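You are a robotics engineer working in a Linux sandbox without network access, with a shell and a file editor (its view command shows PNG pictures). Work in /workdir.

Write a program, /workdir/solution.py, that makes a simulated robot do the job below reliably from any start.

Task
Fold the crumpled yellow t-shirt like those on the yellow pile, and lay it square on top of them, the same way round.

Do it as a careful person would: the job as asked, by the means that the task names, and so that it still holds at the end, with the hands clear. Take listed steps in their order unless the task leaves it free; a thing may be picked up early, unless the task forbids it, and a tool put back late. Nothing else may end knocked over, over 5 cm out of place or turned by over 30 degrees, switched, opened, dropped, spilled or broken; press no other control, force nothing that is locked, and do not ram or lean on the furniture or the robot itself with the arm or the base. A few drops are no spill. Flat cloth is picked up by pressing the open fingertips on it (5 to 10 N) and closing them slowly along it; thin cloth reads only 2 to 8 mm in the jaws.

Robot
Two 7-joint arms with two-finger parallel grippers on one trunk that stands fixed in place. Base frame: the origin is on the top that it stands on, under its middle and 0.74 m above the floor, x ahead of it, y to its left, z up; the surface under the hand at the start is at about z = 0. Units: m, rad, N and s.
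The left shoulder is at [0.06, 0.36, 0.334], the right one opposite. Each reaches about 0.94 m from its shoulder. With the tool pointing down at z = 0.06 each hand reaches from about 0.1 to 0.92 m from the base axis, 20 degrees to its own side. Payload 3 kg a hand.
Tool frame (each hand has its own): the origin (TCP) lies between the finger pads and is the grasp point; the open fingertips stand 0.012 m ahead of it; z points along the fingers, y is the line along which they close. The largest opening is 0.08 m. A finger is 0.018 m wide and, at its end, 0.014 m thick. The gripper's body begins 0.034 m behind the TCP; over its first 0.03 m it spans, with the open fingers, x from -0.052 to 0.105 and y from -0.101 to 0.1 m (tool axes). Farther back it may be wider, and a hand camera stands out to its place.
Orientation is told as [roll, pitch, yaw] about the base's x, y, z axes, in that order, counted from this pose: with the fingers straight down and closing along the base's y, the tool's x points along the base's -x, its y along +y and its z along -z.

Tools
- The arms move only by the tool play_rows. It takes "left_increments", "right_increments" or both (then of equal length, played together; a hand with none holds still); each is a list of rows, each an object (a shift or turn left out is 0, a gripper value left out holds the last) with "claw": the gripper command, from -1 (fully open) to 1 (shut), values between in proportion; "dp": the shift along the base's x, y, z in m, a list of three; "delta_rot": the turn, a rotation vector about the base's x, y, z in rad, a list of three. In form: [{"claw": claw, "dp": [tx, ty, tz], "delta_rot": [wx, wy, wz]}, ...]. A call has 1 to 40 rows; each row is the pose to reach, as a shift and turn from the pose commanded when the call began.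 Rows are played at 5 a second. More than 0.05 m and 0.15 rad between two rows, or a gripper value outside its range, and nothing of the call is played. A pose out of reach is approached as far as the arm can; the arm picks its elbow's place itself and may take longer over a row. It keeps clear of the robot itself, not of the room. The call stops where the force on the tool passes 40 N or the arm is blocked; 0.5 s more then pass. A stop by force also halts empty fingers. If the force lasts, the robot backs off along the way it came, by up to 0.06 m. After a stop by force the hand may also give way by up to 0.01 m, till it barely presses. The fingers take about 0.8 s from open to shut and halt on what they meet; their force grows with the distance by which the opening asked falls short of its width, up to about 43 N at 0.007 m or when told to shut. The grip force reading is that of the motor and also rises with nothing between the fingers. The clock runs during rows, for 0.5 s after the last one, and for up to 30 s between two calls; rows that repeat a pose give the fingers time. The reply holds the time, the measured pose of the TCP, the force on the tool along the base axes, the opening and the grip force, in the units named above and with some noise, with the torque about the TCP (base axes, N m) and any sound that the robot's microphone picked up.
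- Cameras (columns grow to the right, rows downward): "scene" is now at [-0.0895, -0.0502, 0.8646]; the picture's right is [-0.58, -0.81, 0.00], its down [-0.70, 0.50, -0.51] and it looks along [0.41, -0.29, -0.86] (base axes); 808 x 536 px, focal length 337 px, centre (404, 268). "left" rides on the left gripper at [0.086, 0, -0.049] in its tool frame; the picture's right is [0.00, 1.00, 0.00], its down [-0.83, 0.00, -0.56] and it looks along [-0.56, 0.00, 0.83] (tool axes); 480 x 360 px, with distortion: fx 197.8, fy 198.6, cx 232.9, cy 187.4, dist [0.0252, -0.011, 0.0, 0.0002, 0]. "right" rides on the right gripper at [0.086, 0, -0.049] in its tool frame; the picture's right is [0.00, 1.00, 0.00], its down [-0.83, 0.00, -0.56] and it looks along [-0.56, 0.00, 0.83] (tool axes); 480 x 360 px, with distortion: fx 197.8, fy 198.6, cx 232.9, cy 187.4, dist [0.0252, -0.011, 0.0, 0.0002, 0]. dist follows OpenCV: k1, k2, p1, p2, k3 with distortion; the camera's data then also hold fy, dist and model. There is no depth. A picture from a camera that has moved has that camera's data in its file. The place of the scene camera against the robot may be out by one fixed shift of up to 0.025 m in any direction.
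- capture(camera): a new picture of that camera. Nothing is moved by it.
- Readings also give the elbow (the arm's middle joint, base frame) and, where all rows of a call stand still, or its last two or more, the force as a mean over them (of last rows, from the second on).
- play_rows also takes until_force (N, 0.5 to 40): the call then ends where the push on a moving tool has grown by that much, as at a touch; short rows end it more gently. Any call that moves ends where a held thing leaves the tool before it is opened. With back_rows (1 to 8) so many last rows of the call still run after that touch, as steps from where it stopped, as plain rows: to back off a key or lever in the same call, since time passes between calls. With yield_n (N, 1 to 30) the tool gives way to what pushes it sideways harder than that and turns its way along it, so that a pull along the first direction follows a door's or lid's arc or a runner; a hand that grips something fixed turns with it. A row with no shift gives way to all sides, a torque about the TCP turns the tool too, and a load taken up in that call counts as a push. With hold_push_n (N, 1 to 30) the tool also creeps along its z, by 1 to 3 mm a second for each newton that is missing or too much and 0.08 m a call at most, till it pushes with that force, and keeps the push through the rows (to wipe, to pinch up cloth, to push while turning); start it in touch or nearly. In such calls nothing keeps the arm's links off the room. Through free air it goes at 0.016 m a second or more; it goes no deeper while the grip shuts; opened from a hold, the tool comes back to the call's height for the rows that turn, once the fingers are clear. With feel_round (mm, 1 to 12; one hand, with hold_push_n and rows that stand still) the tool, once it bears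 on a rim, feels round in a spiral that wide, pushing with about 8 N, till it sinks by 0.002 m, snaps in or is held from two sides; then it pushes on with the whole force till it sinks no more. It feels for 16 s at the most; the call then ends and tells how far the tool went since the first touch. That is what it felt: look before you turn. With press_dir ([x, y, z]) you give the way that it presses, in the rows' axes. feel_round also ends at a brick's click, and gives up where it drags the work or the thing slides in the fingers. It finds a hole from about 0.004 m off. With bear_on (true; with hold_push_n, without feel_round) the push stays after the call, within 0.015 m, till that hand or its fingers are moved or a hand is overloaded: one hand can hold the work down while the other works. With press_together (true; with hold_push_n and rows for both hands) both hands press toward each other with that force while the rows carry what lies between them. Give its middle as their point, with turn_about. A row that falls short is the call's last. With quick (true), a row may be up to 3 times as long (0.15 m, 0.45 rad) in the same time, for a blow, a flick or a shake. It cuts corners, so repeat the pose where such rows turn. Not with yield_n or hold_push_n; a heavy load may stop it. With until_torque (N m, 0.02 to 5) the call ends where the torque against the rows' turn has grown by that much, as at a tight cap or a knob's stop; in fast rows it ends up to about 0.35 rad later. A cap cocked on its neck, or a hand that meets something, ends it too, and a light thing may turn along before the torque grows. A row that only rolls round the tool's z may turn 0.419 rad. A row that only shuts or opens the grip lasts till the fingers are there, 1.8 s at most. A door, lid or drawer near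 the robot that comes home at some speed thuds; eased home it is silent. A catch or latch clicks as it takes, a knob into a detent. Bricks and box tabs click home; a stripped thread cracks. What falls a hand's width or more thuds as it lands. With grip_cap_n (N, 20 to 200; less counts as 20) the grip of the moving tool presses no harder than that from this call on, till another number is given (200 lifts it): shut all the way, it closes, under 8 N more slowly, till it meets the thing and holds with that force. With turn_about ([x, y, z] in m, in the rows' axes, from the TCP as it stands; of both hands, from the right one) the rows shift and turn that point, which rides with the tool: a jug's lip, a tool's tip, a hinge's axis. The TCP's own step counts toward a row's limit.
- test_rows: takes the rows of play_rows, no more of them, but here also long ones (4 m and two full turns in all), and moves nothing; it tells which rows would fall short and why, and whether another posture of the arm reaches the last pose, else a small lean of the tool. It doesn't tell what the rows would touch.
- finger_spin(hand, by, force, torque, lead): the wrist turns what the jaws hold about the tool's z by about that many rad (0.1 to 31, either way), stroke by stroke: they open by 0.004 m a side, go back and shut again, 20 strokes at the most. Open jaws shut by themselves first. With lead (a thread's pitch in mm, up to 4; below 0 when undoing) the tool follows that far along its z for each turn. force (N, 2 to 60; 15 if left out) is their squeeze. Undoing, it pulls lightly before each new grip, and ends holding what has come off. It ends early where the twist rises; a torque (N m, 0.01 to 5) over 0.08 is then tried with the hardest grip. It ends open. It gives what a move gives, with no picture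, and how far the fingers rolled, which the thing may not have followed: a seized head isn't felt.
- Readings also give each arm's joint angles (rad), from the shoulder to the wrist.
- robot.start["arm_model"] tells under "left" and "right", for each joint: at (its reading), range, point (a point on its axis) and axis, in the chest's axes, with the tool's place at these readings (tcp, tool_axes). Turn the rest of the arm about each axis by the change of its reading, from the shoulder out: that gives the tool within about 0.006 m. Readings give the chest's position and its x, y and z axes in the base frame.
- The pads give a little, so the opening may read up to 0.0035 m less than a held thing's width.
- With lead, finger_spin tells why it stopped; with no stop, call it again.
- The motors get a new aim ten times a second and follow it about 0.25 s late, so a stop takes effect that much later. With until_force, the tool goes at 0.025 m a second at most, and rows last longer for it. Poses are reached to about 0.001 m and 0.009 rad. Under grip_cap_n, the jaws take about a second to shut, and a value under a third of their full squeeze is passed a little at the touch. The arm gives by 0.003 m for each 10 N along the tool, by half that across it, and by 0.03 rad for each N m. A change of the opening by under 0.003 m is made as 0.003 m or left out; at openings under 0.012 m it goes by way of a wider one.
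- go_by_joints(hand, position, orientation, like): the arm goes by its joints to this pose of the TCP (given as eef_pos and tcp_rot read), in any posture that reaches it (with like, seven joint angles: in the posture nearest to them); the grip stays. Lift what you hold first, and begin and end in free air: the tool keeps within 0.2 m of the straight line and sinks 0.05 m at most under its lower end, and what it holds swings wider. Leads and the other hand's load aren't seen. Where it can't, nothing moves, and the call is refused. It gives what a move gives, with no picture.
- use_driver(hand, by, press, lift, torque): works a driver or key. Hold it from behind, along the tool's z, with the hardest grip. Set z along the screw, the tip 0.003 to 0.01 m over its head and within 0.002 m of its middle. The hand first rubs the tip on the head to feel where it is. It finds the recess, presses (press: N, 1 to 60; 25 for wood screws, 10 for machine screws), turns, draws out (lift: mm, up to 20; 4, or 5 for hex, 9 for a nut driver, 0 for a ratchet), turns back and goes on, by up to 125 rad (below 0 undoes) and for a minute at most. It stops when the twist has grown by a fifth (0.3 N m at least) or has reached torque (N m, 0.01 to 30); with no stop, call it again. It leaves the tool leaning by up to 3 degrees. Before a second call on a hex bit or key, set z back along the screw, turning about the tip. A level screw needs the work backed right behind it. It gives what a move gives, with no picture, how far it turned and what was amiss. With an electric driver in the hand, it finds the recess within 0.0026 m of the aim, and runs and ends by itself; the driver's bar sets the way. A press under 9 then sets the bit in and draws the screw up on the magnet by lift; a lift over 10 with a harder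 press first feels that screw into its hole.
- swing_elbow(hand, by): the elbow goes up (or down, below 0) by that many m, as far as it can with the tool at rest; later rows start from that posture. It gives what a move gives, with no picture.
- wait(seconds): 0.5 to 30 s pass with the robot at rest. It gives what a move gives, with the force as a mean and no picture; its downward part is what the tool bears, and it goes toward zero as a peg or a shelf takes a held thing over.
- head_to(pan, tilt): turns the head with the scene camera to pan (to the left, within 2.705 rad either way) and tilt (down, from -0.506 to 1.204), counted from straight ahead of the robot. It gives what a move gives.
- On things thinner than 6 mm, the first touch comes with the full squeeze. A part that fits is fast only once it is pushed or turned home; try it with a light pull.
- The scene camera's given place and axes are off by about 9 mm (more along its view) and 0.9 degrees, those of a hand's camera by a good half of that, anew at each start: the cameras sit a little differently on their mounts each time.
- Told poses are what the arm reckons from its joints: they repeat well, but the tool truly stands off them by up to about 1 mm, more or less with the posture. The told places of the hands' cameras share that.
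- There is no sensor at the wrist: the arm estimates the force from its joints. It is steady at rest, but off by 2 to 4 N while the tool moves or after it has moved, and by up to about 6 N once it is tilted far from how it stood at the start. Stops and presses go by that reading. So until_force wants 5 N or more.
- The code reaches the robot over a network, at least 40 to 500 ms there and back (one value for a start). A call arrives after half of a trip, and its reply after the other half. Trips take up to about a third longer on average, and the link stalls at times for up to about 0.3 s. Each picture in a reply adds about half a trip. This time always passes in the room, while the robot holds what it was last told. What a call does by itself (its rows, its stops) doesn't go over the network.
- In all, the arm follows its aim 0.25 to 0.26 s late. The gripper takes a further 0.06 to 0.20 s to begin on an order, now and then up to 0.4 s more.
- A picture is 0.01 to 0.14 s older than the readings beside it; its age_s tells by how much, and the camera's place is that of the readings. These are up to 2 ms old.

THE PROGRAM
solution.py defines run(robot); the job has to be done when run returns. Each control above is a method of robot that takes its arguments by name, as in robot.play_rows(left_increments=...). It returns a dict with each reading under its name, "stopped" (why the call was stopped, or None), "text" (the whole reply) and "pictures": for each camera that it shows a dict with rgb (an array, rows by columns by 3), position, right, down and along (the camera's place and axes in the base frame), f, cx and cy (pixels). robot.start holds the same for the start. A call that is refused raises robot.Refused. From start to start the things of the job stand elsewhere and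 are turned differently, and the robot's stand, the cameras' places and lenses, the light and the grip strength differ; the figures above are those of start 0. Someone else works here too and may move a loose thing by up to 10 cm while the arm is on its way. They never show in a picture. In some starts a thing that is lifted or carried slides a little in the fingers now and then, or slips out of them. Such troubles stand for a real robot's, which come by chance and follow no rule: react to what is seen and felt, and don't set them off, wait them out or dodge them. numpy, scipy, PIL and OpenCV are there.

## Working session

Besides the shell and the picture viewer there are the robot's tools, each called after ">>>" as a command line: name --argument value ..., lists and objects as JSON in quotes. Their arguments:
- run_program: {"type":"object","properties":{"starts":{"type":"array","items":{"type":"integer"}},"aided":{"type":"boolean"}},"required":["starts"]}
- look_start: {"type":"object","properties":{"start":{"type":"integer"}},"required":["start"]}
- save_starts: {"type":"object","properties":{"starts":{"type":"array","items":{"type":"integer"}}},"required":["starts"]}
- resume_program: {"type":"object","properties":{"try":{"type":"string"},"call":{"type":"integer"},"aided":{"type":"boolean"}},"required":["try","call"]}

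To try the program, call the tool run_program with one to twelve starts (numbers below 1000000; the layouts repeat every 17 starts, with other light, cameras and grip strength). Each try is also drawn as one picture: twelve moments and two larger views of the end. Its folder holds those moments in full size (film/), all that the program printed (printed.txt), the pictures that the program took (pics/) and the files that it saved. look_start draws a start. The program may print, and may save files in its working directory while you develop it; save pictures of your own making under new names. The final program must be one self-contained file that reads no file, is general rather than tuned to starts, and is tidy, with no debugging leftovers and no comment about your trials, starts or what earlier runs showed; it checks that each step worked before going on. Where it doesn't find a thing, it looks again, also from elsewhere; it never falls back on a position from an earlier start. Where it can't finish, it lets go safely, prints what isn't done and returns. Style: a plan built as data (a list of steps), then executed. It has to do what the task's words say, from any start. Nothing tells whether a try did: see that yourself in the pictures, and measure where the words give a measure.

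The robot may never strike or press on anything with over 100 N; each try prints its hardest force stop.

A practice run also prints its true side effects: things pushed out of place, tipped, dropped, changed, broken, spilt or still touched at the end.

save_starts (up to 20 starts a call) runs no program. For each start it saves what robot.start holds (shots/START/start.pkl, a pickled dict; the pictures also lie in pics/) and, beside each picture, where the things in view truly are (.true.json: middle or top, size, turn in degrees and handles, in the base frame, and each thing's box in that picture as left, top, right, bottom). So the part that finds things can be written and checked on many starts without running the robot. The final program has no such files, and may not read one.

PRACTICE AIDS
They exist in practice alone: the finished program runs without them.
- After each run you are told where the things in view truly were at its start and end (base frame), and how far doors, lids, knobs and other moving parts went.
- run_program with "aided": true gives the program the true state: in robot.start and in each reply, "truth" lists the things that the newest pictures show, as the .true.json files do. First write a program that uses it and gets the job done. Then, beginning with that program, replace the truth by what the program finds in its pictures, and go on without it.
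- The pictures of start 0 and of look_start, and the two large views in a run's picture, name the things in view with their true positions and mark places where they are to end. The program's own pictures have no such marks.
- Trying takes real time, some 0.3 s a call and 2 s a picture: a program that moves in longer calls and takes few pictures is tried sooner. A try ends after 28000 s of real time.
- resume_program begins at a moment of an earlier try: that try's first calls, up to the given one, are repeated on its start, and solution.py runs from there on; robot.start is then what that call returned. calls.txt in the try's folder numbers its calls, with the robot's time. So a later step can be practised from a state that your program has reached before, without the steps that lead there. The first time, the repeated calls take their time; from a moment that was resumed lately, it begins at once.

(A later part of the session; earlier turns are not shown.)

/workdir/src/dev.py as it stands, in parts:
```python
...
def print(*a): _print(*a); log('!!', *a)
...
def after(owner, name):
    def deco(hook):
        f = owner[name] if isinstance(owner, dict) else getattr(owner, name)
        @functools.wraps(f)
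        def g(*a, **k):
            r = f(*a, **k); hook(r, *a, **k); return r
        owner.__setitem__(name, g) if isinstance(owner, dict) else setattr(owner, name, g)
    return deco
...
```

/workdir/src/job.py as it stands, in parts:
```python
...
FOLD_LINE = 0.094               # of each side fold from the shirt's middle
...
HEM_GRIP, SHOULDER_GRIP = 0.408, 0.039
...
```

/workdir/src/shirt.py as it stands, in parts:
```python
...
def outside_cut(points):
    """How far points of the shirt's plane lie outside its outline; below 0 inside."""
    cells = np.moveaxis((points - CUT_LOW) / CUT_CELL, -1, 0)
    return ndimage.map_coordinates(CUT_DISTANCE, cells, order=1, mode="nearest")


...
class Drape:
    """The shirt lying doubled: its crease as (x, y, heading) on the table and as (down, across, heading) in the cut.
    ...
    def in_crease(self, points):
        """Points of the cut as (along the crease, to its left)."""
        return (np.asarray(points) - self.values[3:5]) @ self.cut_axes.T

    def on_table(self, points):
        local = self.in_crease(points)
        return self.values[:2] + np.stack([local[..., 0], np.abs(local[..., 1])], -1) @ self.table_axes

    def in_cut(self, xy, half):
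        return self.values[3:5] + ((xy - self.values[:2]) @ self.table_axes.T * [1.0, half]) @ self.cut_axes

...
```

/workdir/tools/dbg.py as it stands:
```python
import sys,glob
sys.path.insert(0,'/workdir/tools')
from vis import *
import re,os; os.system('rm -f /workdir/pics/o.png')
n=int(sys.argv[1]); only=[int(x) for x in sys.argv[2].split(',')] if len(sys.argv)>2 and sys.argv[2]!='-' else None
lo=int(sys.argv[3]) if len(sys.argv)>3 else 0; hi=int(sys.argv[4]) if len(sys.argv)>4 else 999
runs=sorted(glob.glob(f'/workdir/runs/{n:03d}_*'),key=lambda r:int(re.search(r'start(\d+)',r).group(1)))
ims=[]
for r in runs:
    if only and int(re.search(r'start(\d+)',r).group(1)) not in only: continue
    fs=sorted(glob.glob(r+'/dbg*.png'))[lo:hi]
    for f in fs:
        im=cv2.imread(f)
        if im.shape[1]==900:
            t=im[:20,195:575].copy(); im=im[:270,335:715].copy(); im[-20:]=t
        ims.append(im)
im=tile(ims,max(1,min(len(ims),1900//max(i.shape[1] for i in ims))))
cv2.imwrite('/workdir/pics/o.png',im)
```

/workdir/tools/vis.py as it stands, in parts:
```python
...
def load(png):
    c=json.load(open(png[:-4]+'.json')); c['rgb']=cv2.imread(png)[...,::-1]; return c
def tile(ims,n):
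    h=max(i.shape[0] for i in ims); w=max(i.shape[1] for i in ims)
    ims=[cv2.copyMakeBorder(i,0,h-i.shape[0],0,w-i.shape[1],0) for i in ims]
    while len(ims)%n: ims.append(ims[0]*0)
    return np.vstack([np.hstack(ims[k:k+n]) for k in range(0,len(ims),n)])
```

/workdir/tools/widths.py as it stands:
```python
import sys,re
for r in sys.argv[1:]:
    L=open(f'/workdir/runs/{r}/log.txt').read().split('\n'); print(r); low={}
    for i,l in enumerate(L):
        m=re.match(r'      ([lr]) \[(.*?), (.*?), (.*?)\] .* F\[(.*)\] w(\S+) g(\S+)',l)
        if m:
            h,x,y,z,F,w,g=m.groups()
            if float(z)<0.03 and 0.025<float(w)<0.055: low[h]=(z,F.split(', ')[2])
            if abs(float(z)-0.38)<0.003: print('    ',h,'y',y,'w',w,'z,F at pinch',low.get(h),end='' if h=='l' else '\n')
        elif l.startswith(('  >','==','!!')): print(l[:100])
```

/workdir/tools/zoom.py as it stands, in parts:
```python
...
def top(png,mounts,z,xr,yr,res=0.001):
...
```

>>> run_program --starts '[34,35,36,38,42,49]'

```text
start 34: the program ran to its end; ended at 722 s after 264 calls; force stops 3, the hardest at 40 N; side effects: none; picture: runs/044_start34/film.png
truly, at the start (base frame, m): yellow t-shirt middle [0.245, -0.162, 0.026], its own corners (two of the hem, then the upper outer ends) [[0.227, -0.155, 0.001], [0.26, -0.213, 0.001], [0.281, -0.25, 0.005], [0.181, -0.087, 0.001]], the middle of its top edge [0.243, -0.277, 0.001], 24% lying open
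truly, at the end (base frame, m): yellow t-shirt middle [0.301, -0.09, 0.006], its own corners (two of the hem, then the upper outer ends) [[0.146, 0.127, 0.002], [0.431, 0.107, 0.01], [0.473, -0.136, -0.03], [0.091, -0.179, 0.01]], the middle of its top edge [0.311, -0.27, 0.002], 83% lying open; folded yellow t-shirt middle [0.265, 0.202, 0.031], turned 91.0 degrees; folded yellow t-shirt middle [0.251, 0.218, 0.01], turned 86.0 degrees
Couldn't fold in the first side: the shirt doesn't lie open at a fold line
Couldn't open the shirt out: a hand fell short
Couldn't fold in the first side: the shirt doesn't lie open at a fold line
Couldn't fold in the first side: the shirt doesn't lie open at a fold line
Couldn't fold in the first side: the shirt doesn't lie open at a fold line
Couldn't fold in the first side: the shirt doesn't lie open at a fold line
undone ['fold in the first side', 'fold in the second side', 'check the side folds', 'give the hands room along the strip', 'fold the hem up to the shoulders', 'check the folded shirt', "slide it to the table's edge", 'bring the pile within reach of both hands', 'lay the shirt on the pile', 'smooth the collar', 'check the pile']

start 35: the program ran to its end; ended at 333 s after 140 calls; force stops 2, the hardest at 40 N; side effects: none; picture: runs/044_start35/film.png
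truly, at the start (base frame, m): yellow t-shirt middle [0.228, -0.074, 0.026], its own corners (two of the hem, then the upper outer ends) [[0.211, -0.065, 0.001], [0.237, -0.127, 0.001], [0.255, -0.165, 0.005], [0.172, 0.007, 0.001]], the middle of its top edge [0.214, -0.188, 0.001], 24% lying open; folded yellow t-shirt middle [0.305, 0.355, 0.031], turned 91.0 degrees; folded yellow t-shirt middle [0.295, 0.351, 0.01], turned 89.0 degrees
truly, at the end (base frame, m): yellow t-shirt middle [0.309, 0.351, 0.052], its own corners (two of the hem, then the upper outer ends) [[0.19, 0.304, 0.057], [0.188, 0.384, 0.054], [0.301, 0.306, 0.049], [0.293, 0.394, 0.058]], the middle of its top edge [0.213, 0.352, 0.048], 29% lying open; folded yellow t-shirt middle [0.305, 0.355, 0.031], turned 91.0 degrees; folded yellow t-shirt middle [0.295, 0.351, 0.01], turned 89.0 degrees
Couldn't open the shirt out: stopped in row 2 (right hand): the force on the tool passed its limit at 40 N (the readings are from after the stop); the commanded pose is now the measured one
undone []

start 36: the program ran to its end; ended at 693 s after 280 calls; force stops 4, the hardest at 40 N; side effects: none; picture: runs/044_start36/film.png
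truly, at the start (base frame, m): yellow t-shirt middle [0.286, 0.191, 0.026], its own corners (two of the hem, then the upper outer ends) [[0.269, 0.198, 0.001], [0.299, 0.139, 0.001], [0.318, 0.101, 0.005], [0.225, 0.268, 0.001]], the middle of its top edge [0.279, 0.076, 0.001], 24% lying open; folded yellow t-shirt middle [0.305, 0.605, 0.031], turned 91.0 degrees; folded yellow t-shirt middle [0.295, 0.601, 0.01], turned 89.0 degrees
truly, at the end (base frame, m): yellow t-shirt middle [0.305, 0.607, 0.052], its own corners (two of the hem, then the upper outer ends) [[0.191, 0.584, 0.05], [0.177, 0.657, 0.055], [0.315, 0.571, 0.05], [0.284, 0.639, 0.052]], the middle of its top edge [0.211, 0.597, 0.047], 30% lying open; folded yellow t-shirt middle [0.29, 0.608, 0.031], turned 95.0 degrees; folded yellow t-shirt middle [0.278, 0.599, 0.01], turned 92.0 degrees
Couldn't open the shirt out: a hand fell short
Couldn't check the pile: the shirt doesn't lie square on the pile
Couldn't check the pile: the shirt doesn't lie square on the pile
undone []

start 38: the program ran to its end; ended at 713 s after 307 calls; force stops 1, the hardest at 40 N; side effects: none; picture: runs/044_start38/film.png
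truly, at the start (base frame, m): yellow t-shirt middle [0.218, -0.042, 0.026], its own corners (two of the hem, then the upper outer ends) [[0.199, -0.044, 0.001], [0.254, -0.082, 0.001], [0.289, -0.105, 0.005], [0.127, -0.004, 0.001]], the middle of its top edge [0.267, -0.147, 0.001], 24% lying open
truly, at the end (base frame, m): yellow t-shirt middle [0.28, 0.046, 0.012], its own corners (two of the hem, then the upper outer ends) [[0.243, -0.065, 0.007], [0.342, -0.058, 0.008], [0.235, 0.024, 0.015], [0.33, 0.022, 0.006]], the middle of its top edge [0.274, -0.06, 0.002], 28% lying open; folded yellow t-shirt middle [0.305, 0.355, 0.031], turned 91.0 degrees; folded yellow t-shirt middle [0.295, 0.351, 0.01], turned 89.0 degrees
Couldn't fold in the first side: the first fold doesn't come out straight
Couldn't check the pile: a part of the shirt sticks out
Couldn't check the pile: a part of the shirt sticks out
Couldn't open the shirt out: the shirt has been moved
Couldn't open the shirt out: stopped in row 27 (right hand): the held thing left the tool; the commanded pose is now the measured one
Couldn't fold the hem up to the shoulders: stopped in row 9 (left hand): the arm was blocked (arm near the other arm); the commanded pose is now the measured one
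undone ['fold the hem up to the shoulders', 'check the folded shirt', "slide it to the table's edge", 'bring the pile within reach of both hands', 'lay the shirt on the pile', 'smooth the collar', 'check the pile']

start 42: the program ran to its end; ended at 594 s after 255 calls; force stops 0; side effects: none; picture: runs/044_start42/film.png
truly, at the start (base frame, m): yellow t-shirt middle [0.208, -0.048, 0.026], its own corners (two of the hem, then the upper outer ends) [[0.193, -0.036, 0.001], [0.206, -0.102, 0.001], [0.214, -0.143, 0.005], [0.17, 0.043, 0.001]], the middle of its top edge [0.169, -0.157, 0.001], 24% lying open
truly, at the end (base frame, m): yellow t-shirt middle [0.26, -0.038, 0.01], its own corners (two of the hem, then the upper outer ends) [[0.185, 0.214, 0.016], [0.418, 0.035, 0.013], [0.232, -0.199, 0.001], [0.309, 0.101, 0.003]], the middle of its top edge [0.277, -0.153, 0.003], 43% lying open; folded yellow t-shirt middle [0.305, 0.355, 0.031], turned 91.0 degrees; folded yellow t-shirt middle [0.295, 0.351, 0.01], turned 89.0 degrees
Couldn't open the shirt out: the shoulders don't come free
Couldn't open the shirt out: the shoulders don't come free
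Couldn't fold in the first side: the shirt doesn't lie open at a fold line
Couldn't fold in the first side: the shirt doesn't lie open at a fold line
Couldn't open the shirt out: the shoulders don't come free
Couldn't open the shirt out: the fingers missed the cloth
undone ['open the shirt out', 'lay it flat', 'fold in the first side', 'fold in the second side', 'check the side folds', 'give the hands room along the strip', 'fold the hem up to the shoulders', 'check the folded shirt', "slide it to the table's edge", 'bring the pile within reach of both hands', 'lay the shirt on the pile', 'smooth the collar', 'check the pile']

start 49: the program ran to its end; ended at 305 s after 130 calls; force stops 0; side effects: none; picture: runs/044_start49/film.png
truly, at the start (base frame, m): yellow t-shirt middle [0.214, 0.126, 0.026], its own corners (two of the hem, then the upper outer ends) [[0.195, 0.13, 0.001], [0.236, 0.077, 0.001], [0.263, 0.045, 0.005], [0.139, 0.19, 0.001]], the middle of its top edge [0.229, 0.012, 0.001], 24% lying open; folded yellow t-shirt middle [0.305, 0.555, 0.031], turned 91.0 degrees; folded yellow t-shirt middle [0.295, 0.551, 0.01], turned 89.0 degrees
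truly, at the end (base frame, m): yellow t-shirt middle [0.306, 0.556, 0.053], its own corners (two of the hem, then the upper outer ends) [[0.196, 0.498, 0.063], [0.193, 0.572, 0.055], [0.294, 0.512, 0.05], [0.297, 0.606, 0.056]], the middle of its top edge [0.216, 0.548, 0.047], 29% lying open; folded yellow t-shirt middle [0.293, 0.554, 0.031], turned 96.0 degrees; folded yellow t-shirt middle [0.281, 0.545, 0.01], turned 93.0 degrees
undone []
```

```bash
cd /workdir; python tools/dbg.py 44 42
```

```text
(no output)
```

View /workdir/pics/o.png

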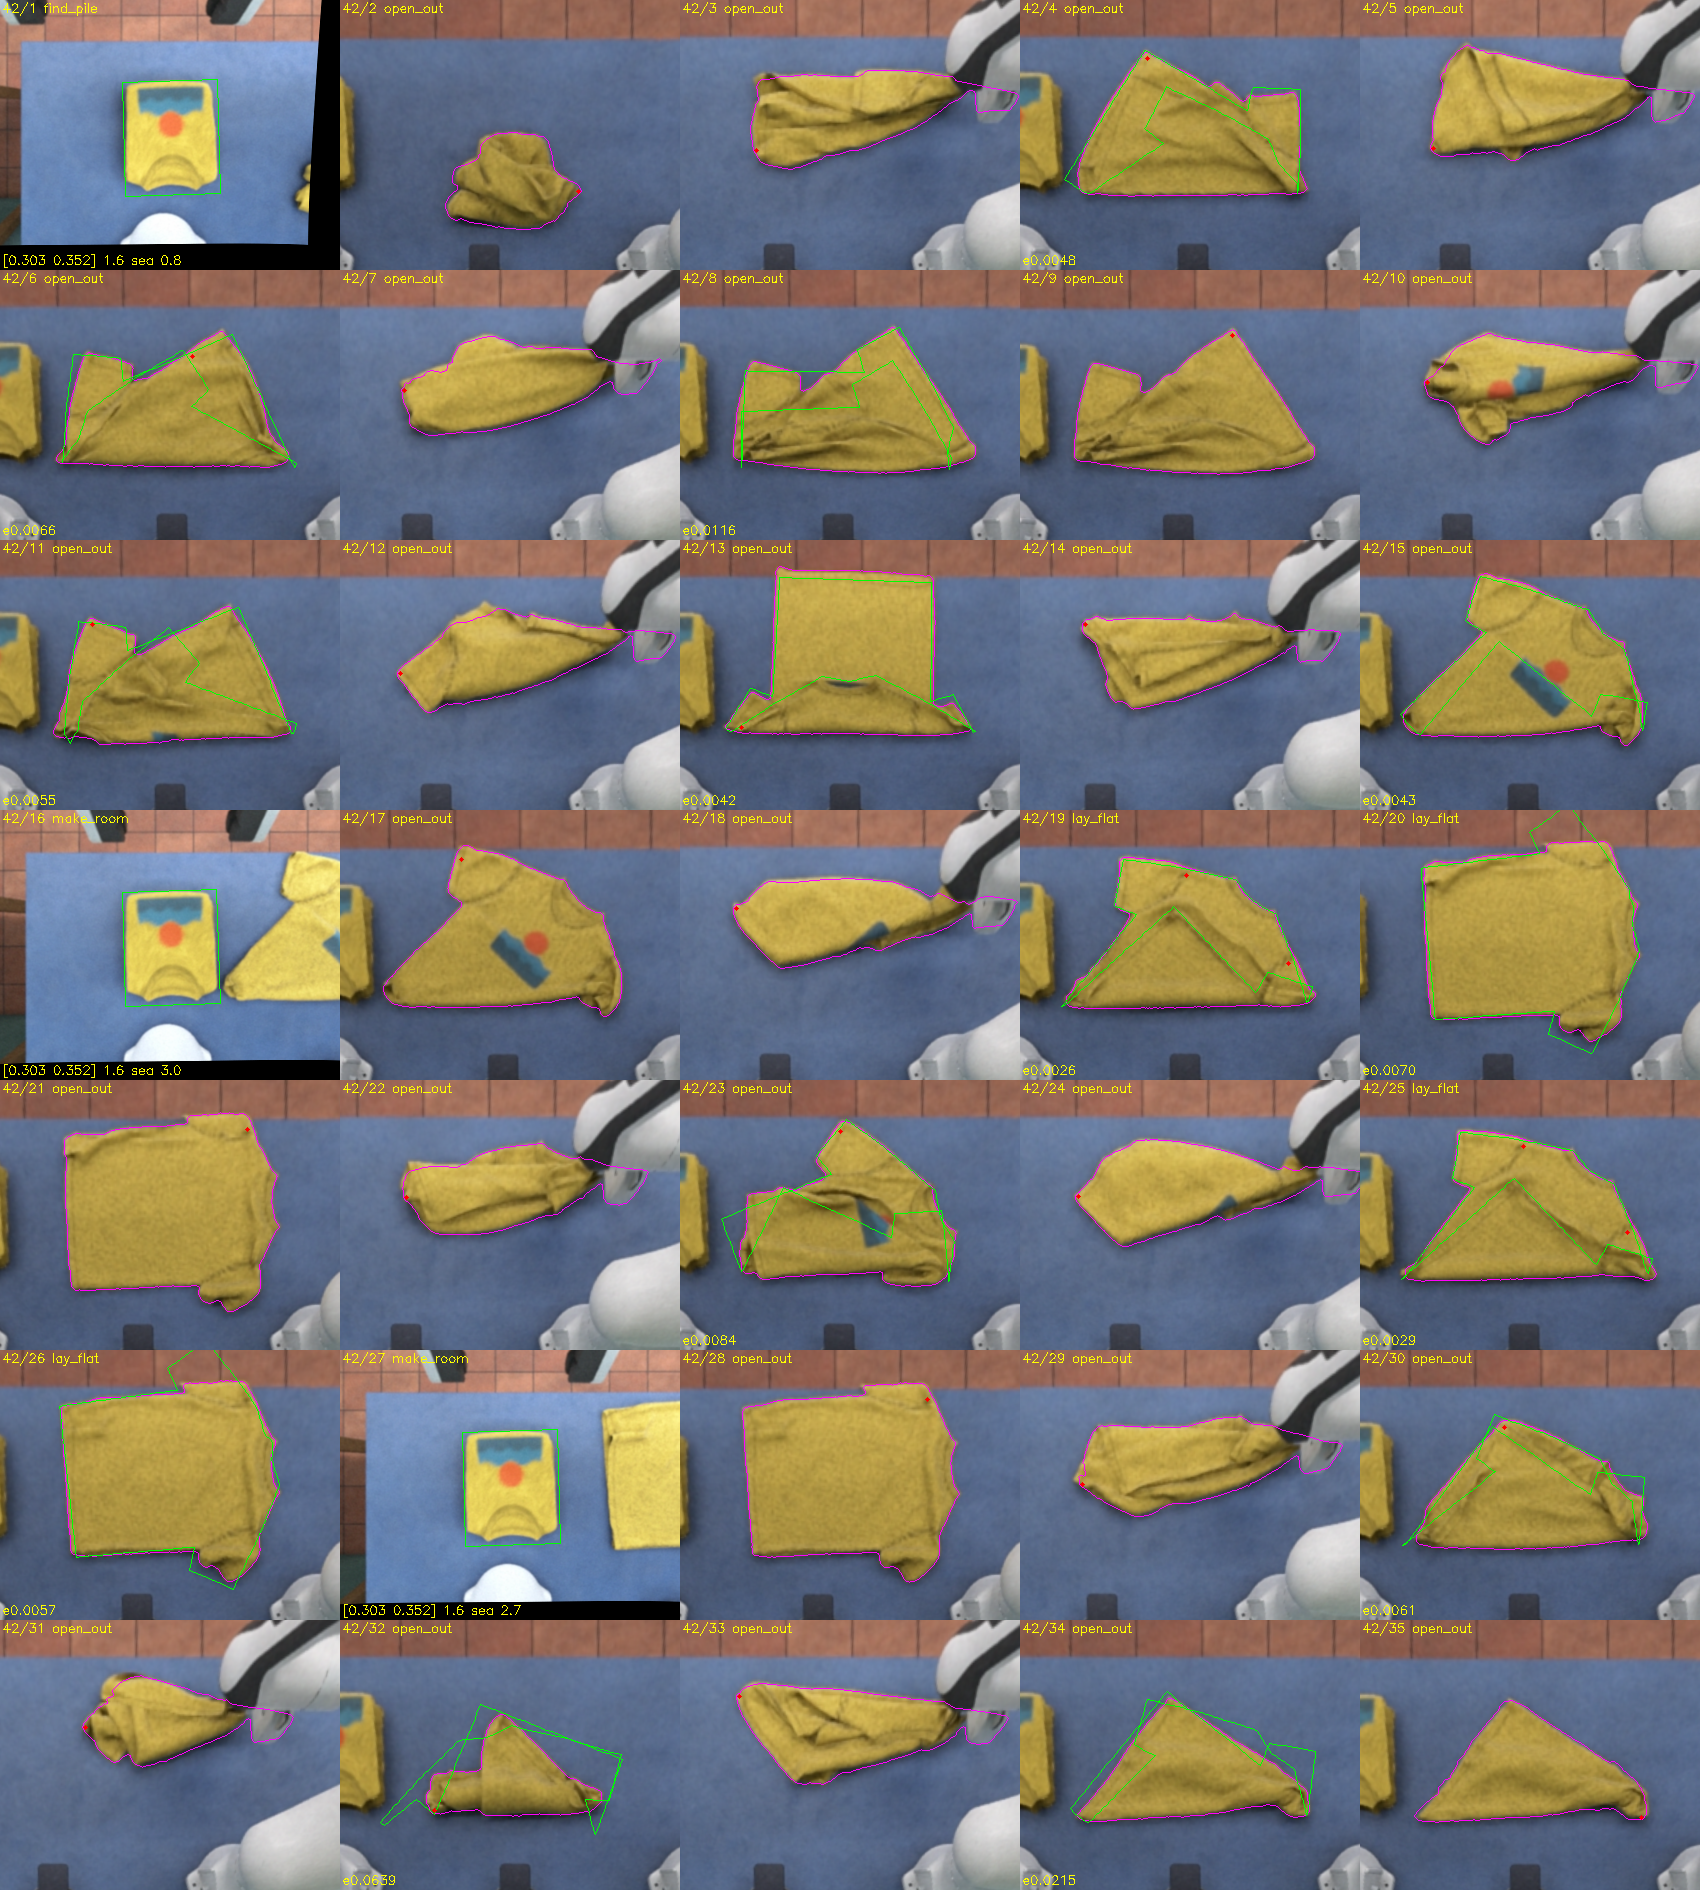

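```bash
cd /workdir && python tools/dbg.py 44 34 && python - <<'EOF'
import cv2
im=cv2.imread('/workdir/pics/o.png'); print(im.shape); cv2.imwrite('/workdir/pics/o.png',cv2.resize(im,None,fx=.85,fy=.85,interpolation=cv2.INTER_AREA))
EOF
grep "^==\|^!!" runs/044_start34/log.txt | cut -c1-90
```

```text
(2160, 1700, 3)
== survey after call 0 clock 0
== find_pile after call 5 clock 7.8
== take_off_pile after call 11 clock 15.4
== make_room after call 11 clock 15.4
== open_out after call 18 clock 37.1
== lay_flat after call 50 clock 136.0
== fold_first_side after call 59 clock 163.3
!! Couldn't fold in the first side: the shirt doesn't lie open at a fold line
== open_out after call 64 clock 170.2
!! Couldn't open the shirt out: a hand fell short
== open_out after call 84 clock 218.1
== lay_flat after call 114 clock 296.9
== fold_first_side after call 123 clock 327.7
!! Couldn't fold in the first side: the shirt doesn't lie open at a fold line
== make_room after call 127 clock 332.2
== open_out after call 130 clock 338.0
== lay_flat after call 159 clock 429.3
== fold_first_side after call 167 clock 455.4
!! Couldn't fold in the first side: the shirt doesn't lie open at a fold line
== open_out after call 171 clock 459.9
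== lay_flat after call 200 clock 535.7
== fold_first_side after call 209 clock 568.9
!! Couldn't fold in the first side: the shirt doesn't lie open at a fold line
== make_room after call 213 clock 573.3
== open_out after call 216 clock 579.1
== lay_flat after call 245 clock 662.5
== fold_first_side after call 253 clock 694.4
!! Couldn't fold in the first side: the shirt doesn't lie open at a fold line
== return_pile after call 257 clock 699.6
== clear_hands after call 262 clock 719.1
!! undone ['fold in the first side', 'fold in the second side', 'check the side folds', 'g
```

View /workdir/pics/o.png

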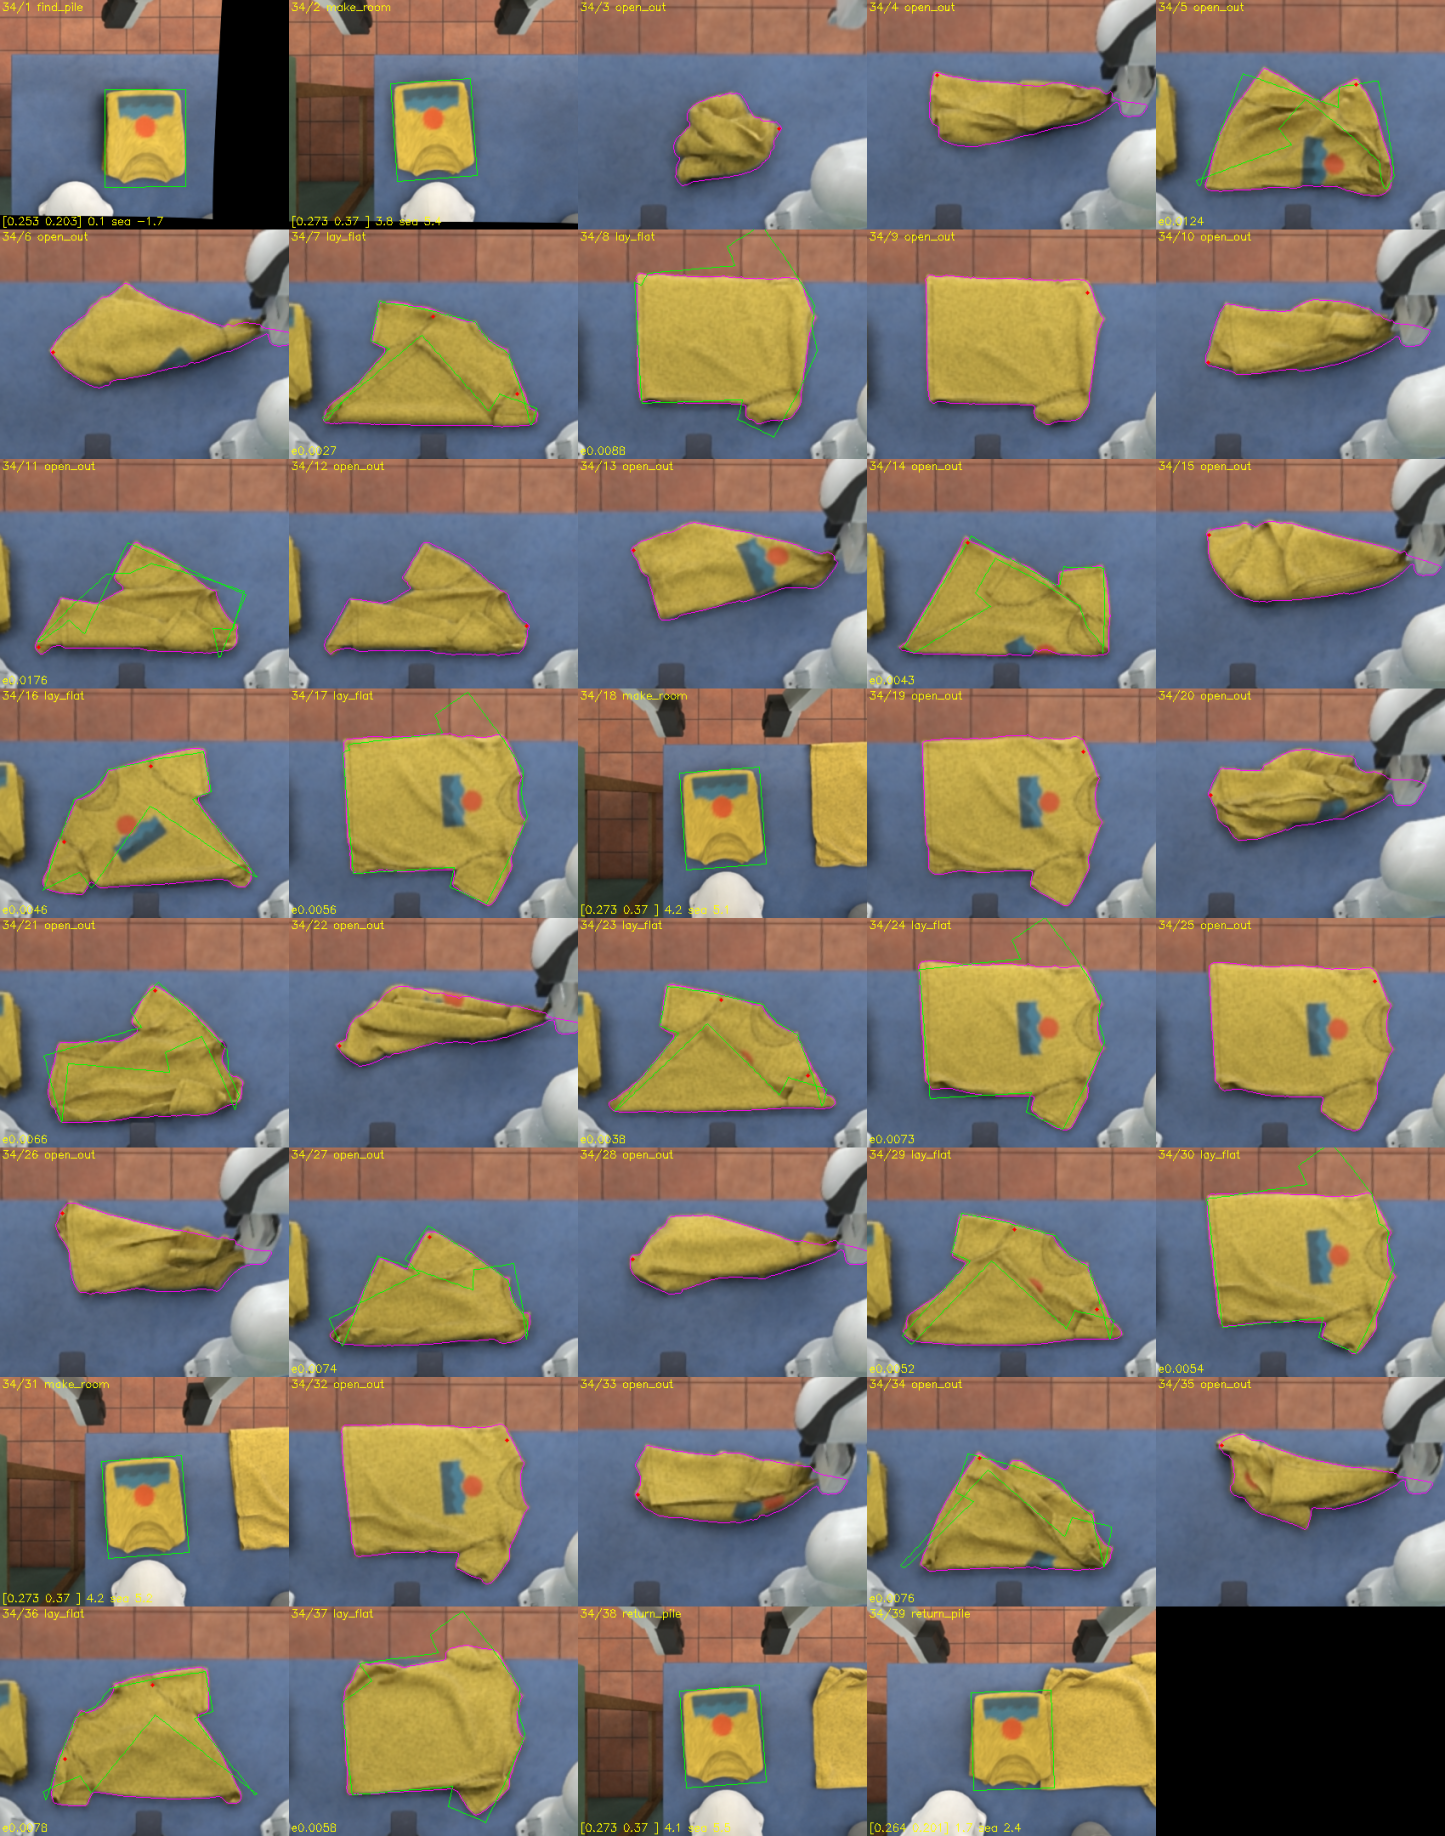

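```bash
cd /workdir && cat > tools/t_grip.py <<'EOF'
import sys,pickle,glob,re,types; sys.path.insert(0,'/workdir/tools')
for f in ('motion','vision','shirt','job'): exec(open(f'/workdir/src/{f}.py').read())
np.set_printoptions(precision=3,suppress=True)
for pk in sorted(glob.glob('/workdir/runs/044*/job_*_fold_first_side.pkl')):
    plain,t,d,edge=pickle.load(open(pk,'rb'))
    if d is None: print(pk,None); continue
    drape=Drape(d)
    lines = [np.array([[HEM_GRIP, side * FOLD_LINE], [SHOULDER_GRIP, side * (FOLD_LINE + 0.008)]]) for side in (1, -1)]
    p=max(lines, key=lambda points: drape.on_table(points)[:, 0].sum()); xy=drape.on_table(p); fc=drape.in_crease(p)[:,1]
    print(pk[14:-22],'edge %.3f'%edge,d,xy.ravel(),fc,outside_cut(drape.in_cut(xy,-np.sign(fc[0]))))
EOF
python tools/t_grip.py
```

```text
044_start34/job_0 edge 0.452 [ 0.676 -0.195 -4.145  0.062 -0.333  0.507] [ 0.416  0.136  0.446 -0.232] [0.041 0.214] [0.031 0.239]
044_start34/job_1 edge 0.452 [ 0.925 -0.177 -3.726  0.049 -0.6    0.898] [ 0.389  0.135  0.43  -0.232] [0.035 0.319] [0.043 0.32 ]
044_start34/job_1 edge 0.452 [ 0.674 -0.195 -4.179  0.054 -0.339  0.45 ] [ 0.4    0.137  0.439 -0.23 ] [0.067 0.22 ] [0.078 0.231]
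044_start34/job_2 edge 0.452 [ 0.529 -0.206 -5.853  0.053 -0.179 -1.261] [ 0.402  0.136  0.454 -0.229] [0.364 0.01 ] [0.301 0.008]
044_start34/job_2 edge 0.452 [ 1.067 -0.167 -3.552  0.034 -0.743  1.053] [ 0.379  0.128  0.429 -0.231] [-0.004  0.313] [-0.02  -0.012]
044_start35/job_0 edge 0.504 [ 0.53  -0.206 -4.578  0.067 -0.188  0.098] [ 0.423  0.131  0.445 -0.238] [0.06  0.089] [0.062 0.064]
044_start36/job_0 edge 0.504 [ 0.674 -0.196 -5.816  0.056 -0.327 -1.187] [ 0.412  0.135  0.451 -0.232] [0.414 0.068] [0.348 0.124]
044_start36/job_2 edge 0.504 [ 0.697 -0.195 -4.693  0.062 -0.353 -0.042] [ 0.417  0.135  0.448 -0.233] [0.273 0.25 ] [0.297 0.222]
044_start38/job_0 edge 0.502 [ 0.79  -0.188 -5.982  0.069 -0.449 -1.328] [ 0.416  0.13   0.445 -0.238] [0.415 0.055] [0.29  0.094]
044_start38/job_1 edge 0.502 [ 0.517 -0.207 -4.602  0.061 -0.169  0.04 ] [ 0.418  0.134  0.452 -0.234] [0.061 0.068] [0.065 0.053]
044_start38/job_2 edge 0.502 [ 0.782 -0.188 -3.964  0.055 -0.429  0.666] [ 0.419  0.136  0.458 -0.232] [0.046 0.267] [0.047 0.296]
044_start42/job_1 edge 0.502 [ 0.635 -0.199 -5.997  0.051 -0.29  -1.379] [ 0.406  0.138  0.449 -0.229] [0.387 0.024] [0.265 0.034]
044_start42/job_1 edge 0.502 [ 0.53  -0.206 -5.829  0.053 -0.175 -1.227] [ 0.41   0.138  0.459 -0.228] [0.361 0.011] [0.313 0.011]
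044_start49/job_0 edge 0.504 [ 0.705 -0.194 -4.128  0.063 -0.363  0.537] [ 0.42   0.137  0.445 -0.231] [0.055 0.236] [0.057 0.256]
```

```bash
cd /workdir && python tools/dbg.py 44 38 && python - <<'EOF'
import cv2
im=cv2.imread('/workdir/pics/o.png'); print(im.shape); cv2.imwrite('/workdir/pics/o.png',cv2.resize(im,None,fx=.8,fy=.8,interpolation=cv2.INTER_AREA))
EOF
python tools/widths.py 044_start38 | cut -c1-130
```

```text
(2160, 1700, 3)
044_start38
== survey after call 0 clock 0
  > agreeing 565
== find_pile after call 5 clock 6.2
  > [0.304 0.352] 1.3 sea 0.6
== take_off_pile after call 11 clock 12.5
== make_room after call 11 clock 12.5
== open_out after call 13 clock 15.5
     l y 0.1977 w 0.0033 z,F at pinch ('0.0145', '6.6')     r y -0.1978 w 0.003 z,F at pinch ('0.0159', '5.8')
  > e0.0044
     l y 0.239 w 0.0027 z,F at pinch ('0.0145', '8.8')     r y -0.2384 w 0.003 z,F at pinch ('0.0143', '0.7')
  > e0.0025
== lay_flat after call 45 clock 90.0
  > e0.0062
== fold_first_side after call 54 clock 115.7
     l y 0.1924 w 0.0039 z,F at pinch ('0.0147', '15.2')     r y -0.1915 w 0.0036 z,F at pinch ('0.0138', '12.6')
  > e0.0049
     l y 0.1949 w 0.0039 z,F at pinch ('0.0149', '13.8')     r y -0.195 w 0.0036 z,F at pinch ('0.0142', '2.4')
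  > e0.0065
  > [0.115 0.088] bow 0.003 oh 0.022
     l y 0.1993 w 0.0033 z,F at pinch ('0.0152', '6.8')     r y -0.1987 w 0.0036 z,F at pinch ('0.0143', '3.6')
  > e0.0056
!! Couldn't fold in the first side: the first fold doesn't come out straight
== open_out after call 87 clock 194.8
     l y 0.2007 w 0.003 z,F at pinch ('0.0147', '10.3')     r y -0.2003 w 0.0033 z,F at pinch ('0.0143', '1.8')
  > e0.0070
     l y 0.2383 w 0.0024 z,F at pinch ('0.0144', '7.1')     r y -0.2381 w 0.003 z,F at pinch ('0.0143', '-0.2')
  > e0.0057
== lay_flat after call 118 clock 276.3
  > e0.0063
== fold_first_side after call 126 clock 299.6
     l y 0.1917 w 0.0033 z,F at pinch ('0.0149', '7.5')     r y -0.1918 w 0.0033 z,F at pinch ('0.0139', '9.0')
  > e0.0050
  > [0.088 0.104] bow 0.004 oh 0.014
== fold_second_side after call 135 clock 323.6
== check_strip after call 145 clock 344.8
  > 0.427x0.188 +0.010 -0.010 89.7
== shift_strip after call 145 clock 344.8
== fold_hem after call 145 clock 344.8
== check_bundle after call 154 clock 366.9
  > 0.207x0.195 +0.010 -0.012 -92.1
== slide_to_edge after call 154 clock 366.9
  > 0.207x0.187 +0.002 -0.007 -0.9
== fetch_pile after call 160 clock 379.4
  > [0.304 0.352] 1.1 sea 2.0
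== lay_on_pile after call 164 clock 384.8
  > 0.207x0.188 +0.003 -0.007 -1.0
== smooth_collar after call 171 clock 414.1
== check_pile after call 175 clock 423.7
  > [0.307 0.361] 3.3 sea 3.4
!! Couldn't check the pile: a part of the shirt sticks out
== smooth_collar after call 182 clock 433.7
== check_pile after call 186 clock 442.9
  > [0.306 0.361] 3.2 sea 3.5
!! Couldn't check the pile: a part of the shirt sticks out
== take_off_pile after call 191 clock 450.3
== make_room after call 203 clock 471.5
  > [0.304 0.352] 1.0 sea 2.1
== open_out after call 206 clock 476.6
!! Couldn't open the shirt out: the shirt has been moved
== open_out after call 214 clock 485.3
     l y 0.1838 w 0.003 z,F at pinch ('0.0147', '4.9')     r y -0.182 w 0.0018 z,F at pinch ('0.0228', '19.1')
!! Couldn't open the shirt out: stopped in row 27 (right hand): the held thing left the tool; the co
== make_room after call 234 clock 528.4
  > [0.304 0.352] 1.0 sea 2.0
== open_out after call 237 clock 534.3
     l y 0.2105 w 0.0039 z,F at pinch ('0.0182', '19.2')     r y -0.2091 w 0.003 z,F at pinch ('0.0164', '5.2')
  > e0.0071
== lay_flat after call 254 clock 570.2
  > e0.0072
== fold_first_side after call 263 clock 601.9
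     l y 0.1908 w 0.0036 z,F at pinch ('0.015', '7.5')     r y -0.1907 w 0.0027 z,F at pinch ('0.0137', '10.8')
  > e0.0041
     l y 0.194 w 0.0036 z,F at pinch ('0.0145', '10.3')     r y -0.1943 w 0.0036 z,F at pinch ('0.0142', '5.1')
  > e0.0060
  > [0.103 0.087] bow 0.004 oh 0.016
== fold_second_side after call 282 clock 643.8
== check_strip after call 293 clock 675.1
  > 0.431x0.186 +0.010 -0.010 88.3
== shift_strip after call 293 clock 675.1
== fold_hem after call 293 clock 675.1
!! Couldn't fold the hem up to the shoulders: stopped in row 9 (left hand): the arm was blocked (arm
== return_pile after call 306 clock 711.6
== clear_hands after call 306 clock 711.6
!! undone ['fold the hem up to the shoulders', 'check the folded shirt', "slide it to the table's ed
```

View /workdir/pics/o.png

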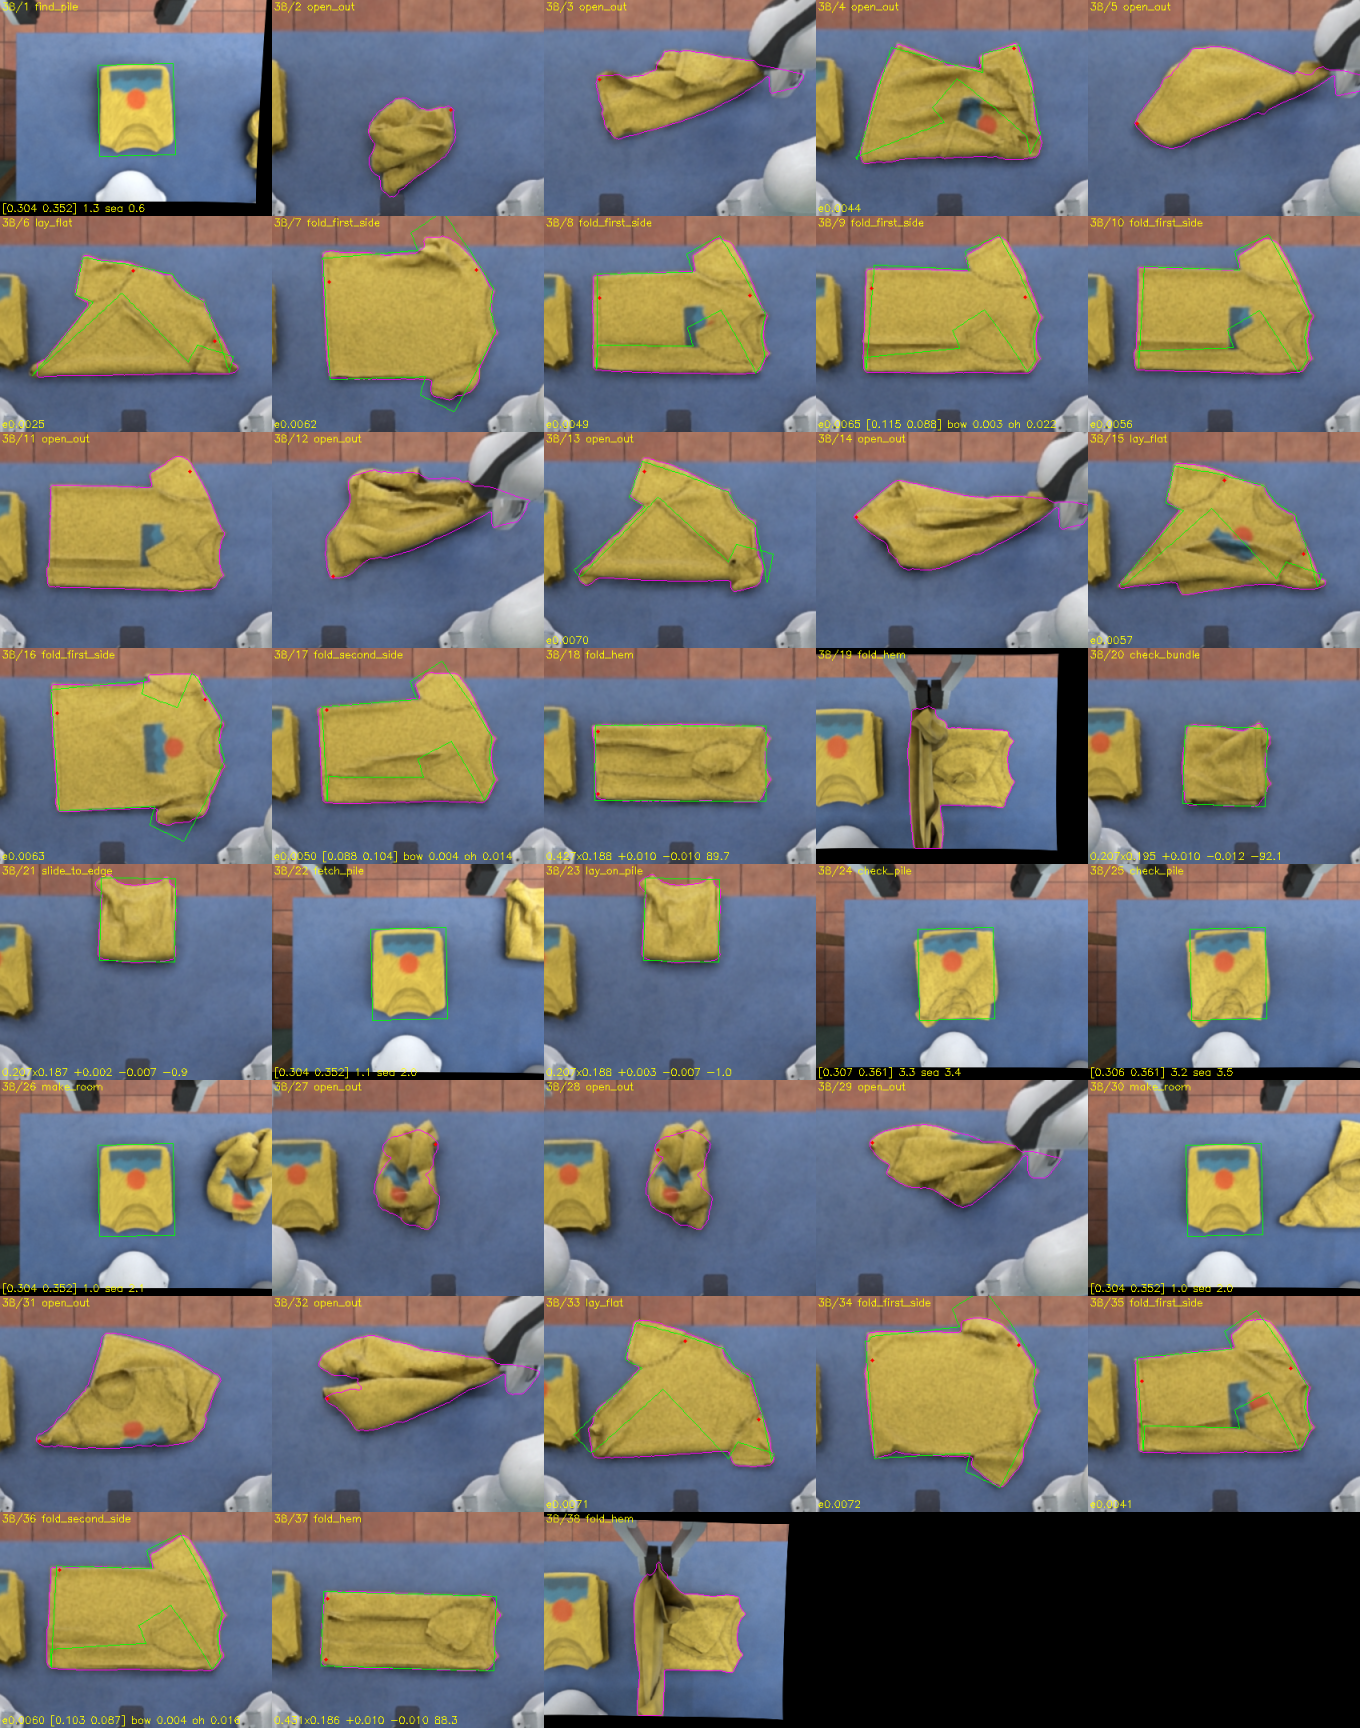

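```bash
cd /workdir && cat > tools/hem.py <<'EOF'
import sys,re,glob,cv2,pickle,numpy as np; sys.path.insert(0,'/workdir/tools')
from vis import *
from zoom import top
def pics(r,cam):
    log=open(f'/workdir/runs/{r}/log.txt').read(); f=sorted(glob.glob(f'/workdir/runs/{r}/pics/*_{cam}.png'))
    calls=[int(m) for m in re.findall(r'^#(\d+) capture '+cam,log,re.M)]
    return dict(zip(calls,f[len(f)-len(calls):]))
if __name__=='__main__':
  ims=[]
  for r in sys.argv[1:]:
    log=open(f'/workdir/runs/{r}/log.txt').read(); mounts=pickle.load(open(f'/workdir/runs/{r}/mounts.pkl','rb')); S=pics(r,'scene'); L=pics(r,'left')
    for m in re.finditer(r'== fold_hem after call (\d+).*?(?===)',log,re.S):
        n=int(m.group(1)); t=m.group(0)
        w=re.findall(r'^      ([lr]) \[(.*?), (.*?), (.*?)\] .* F\[.*, (.*)\] w(\S+) g',t,re.M)
        print(r,n,[(h,z,F,wd) for h,x,y,z,F,wd in w if float(z)<0.03 or 0.15<float(z)<0.2 and float(wd)<0.02][:8])
        before=max(c for c in S if c<=n); after=[c for c in S if c>n+4]
        a=top(S[before],mounts,0.005,(0.16,0.44),(-0.26,0.26),0.001); h=cv2.imread(L[min(c for c in L if c>n)])[:,60:420]; h=cv2.resize(h,(a.shape[0],a.shape[0]))
        b=top(S[after[0]],mounts,0.01,(0.16,0.44),(-0.26,0.06),0.001) if after else np.zeros((a.shape[0],320,3),np.uint8)
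        ims.append(np.hstack([a,h,b[:a.shape[0],:320]]))
  cv2.imwrite('/workdir/pics/o.png',tile(ims,1))
EOF
python tools/hem.py 044_start38 044_start35 044_start36 044_start49
```

```text
044_start38 145 [('l', '0.0188', '9.1', '0.0393'), ('r', '0.0154', '3.0', '0.0402'), ('l', '0.0188', '6.8', '0.0027'), ('r', '0.0156', '5.1', '0.0036'), ('l', '0.1881', '-1.2', '0.0027'), ('r', '0.1885', '-2.1', '0.0036')]
044_start38 293 [('l', '0.0186', '4.3', '0.0396'), ('r', '0.0157', '1.3', '0.0405'), ('l', '0.0185', '4.1', '0.0024'), ('r', '0.0157', '1.8', '0.0039'), ('l', '0.1904', '-1.8', '0.0024'), ('r', '0.1911', '-0.6', '0.0039')]
044_start35 106 [('l', '0.0188', '6.9', '0.0398'), ('r', '0.0164', '5.1', '0.0398'), ('l', '0.0187', '5.9', '0.0046'), ('r', '0.0165', '4.8', '0.0041'), ('l', '0.1896', '-1.0', '0.0043'), ('r', '0.1906', '-0.8', '0.0041')]
044_start36 94 [('l', '0.0193', '8.1', '0.0403'), ('r', '0.0165', '6.3', '0.04'), ('l', '0.0194', '10.8', '0.0042'), ('r', '0.0166', '6.1', '0.0039'), ('l', '0.1912', '0.5', '0.0042'), ('r', '0.1914', '0.3', '0.0039')]
044_start36 238 [('l', '0.0192', '7.3', '0.0398'), ('r', '0.0163', '5.5', '0.0403'), ('l', '0.0196', '7.3', '0.0042'), ('r', '0.0164', '4.6', '0.0039'), ('l', '0.1893', '0.8', '0.0039'), ('r', '0.1891', '-1.3', '0.0039')]
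044_start49 83 [('l', '0.0184', '7.4', '0.0397'), ('r', '0.0163', '5.6', '0.0398'), ('l', '0.0185', '7.2', '0.0027'), ('r', '0.0165', '3.8', '0.0042'), ('l', '0.1897', '0.1', '0.0027'), ('r', '0.1902', '-0.6', '0.0038')]
```

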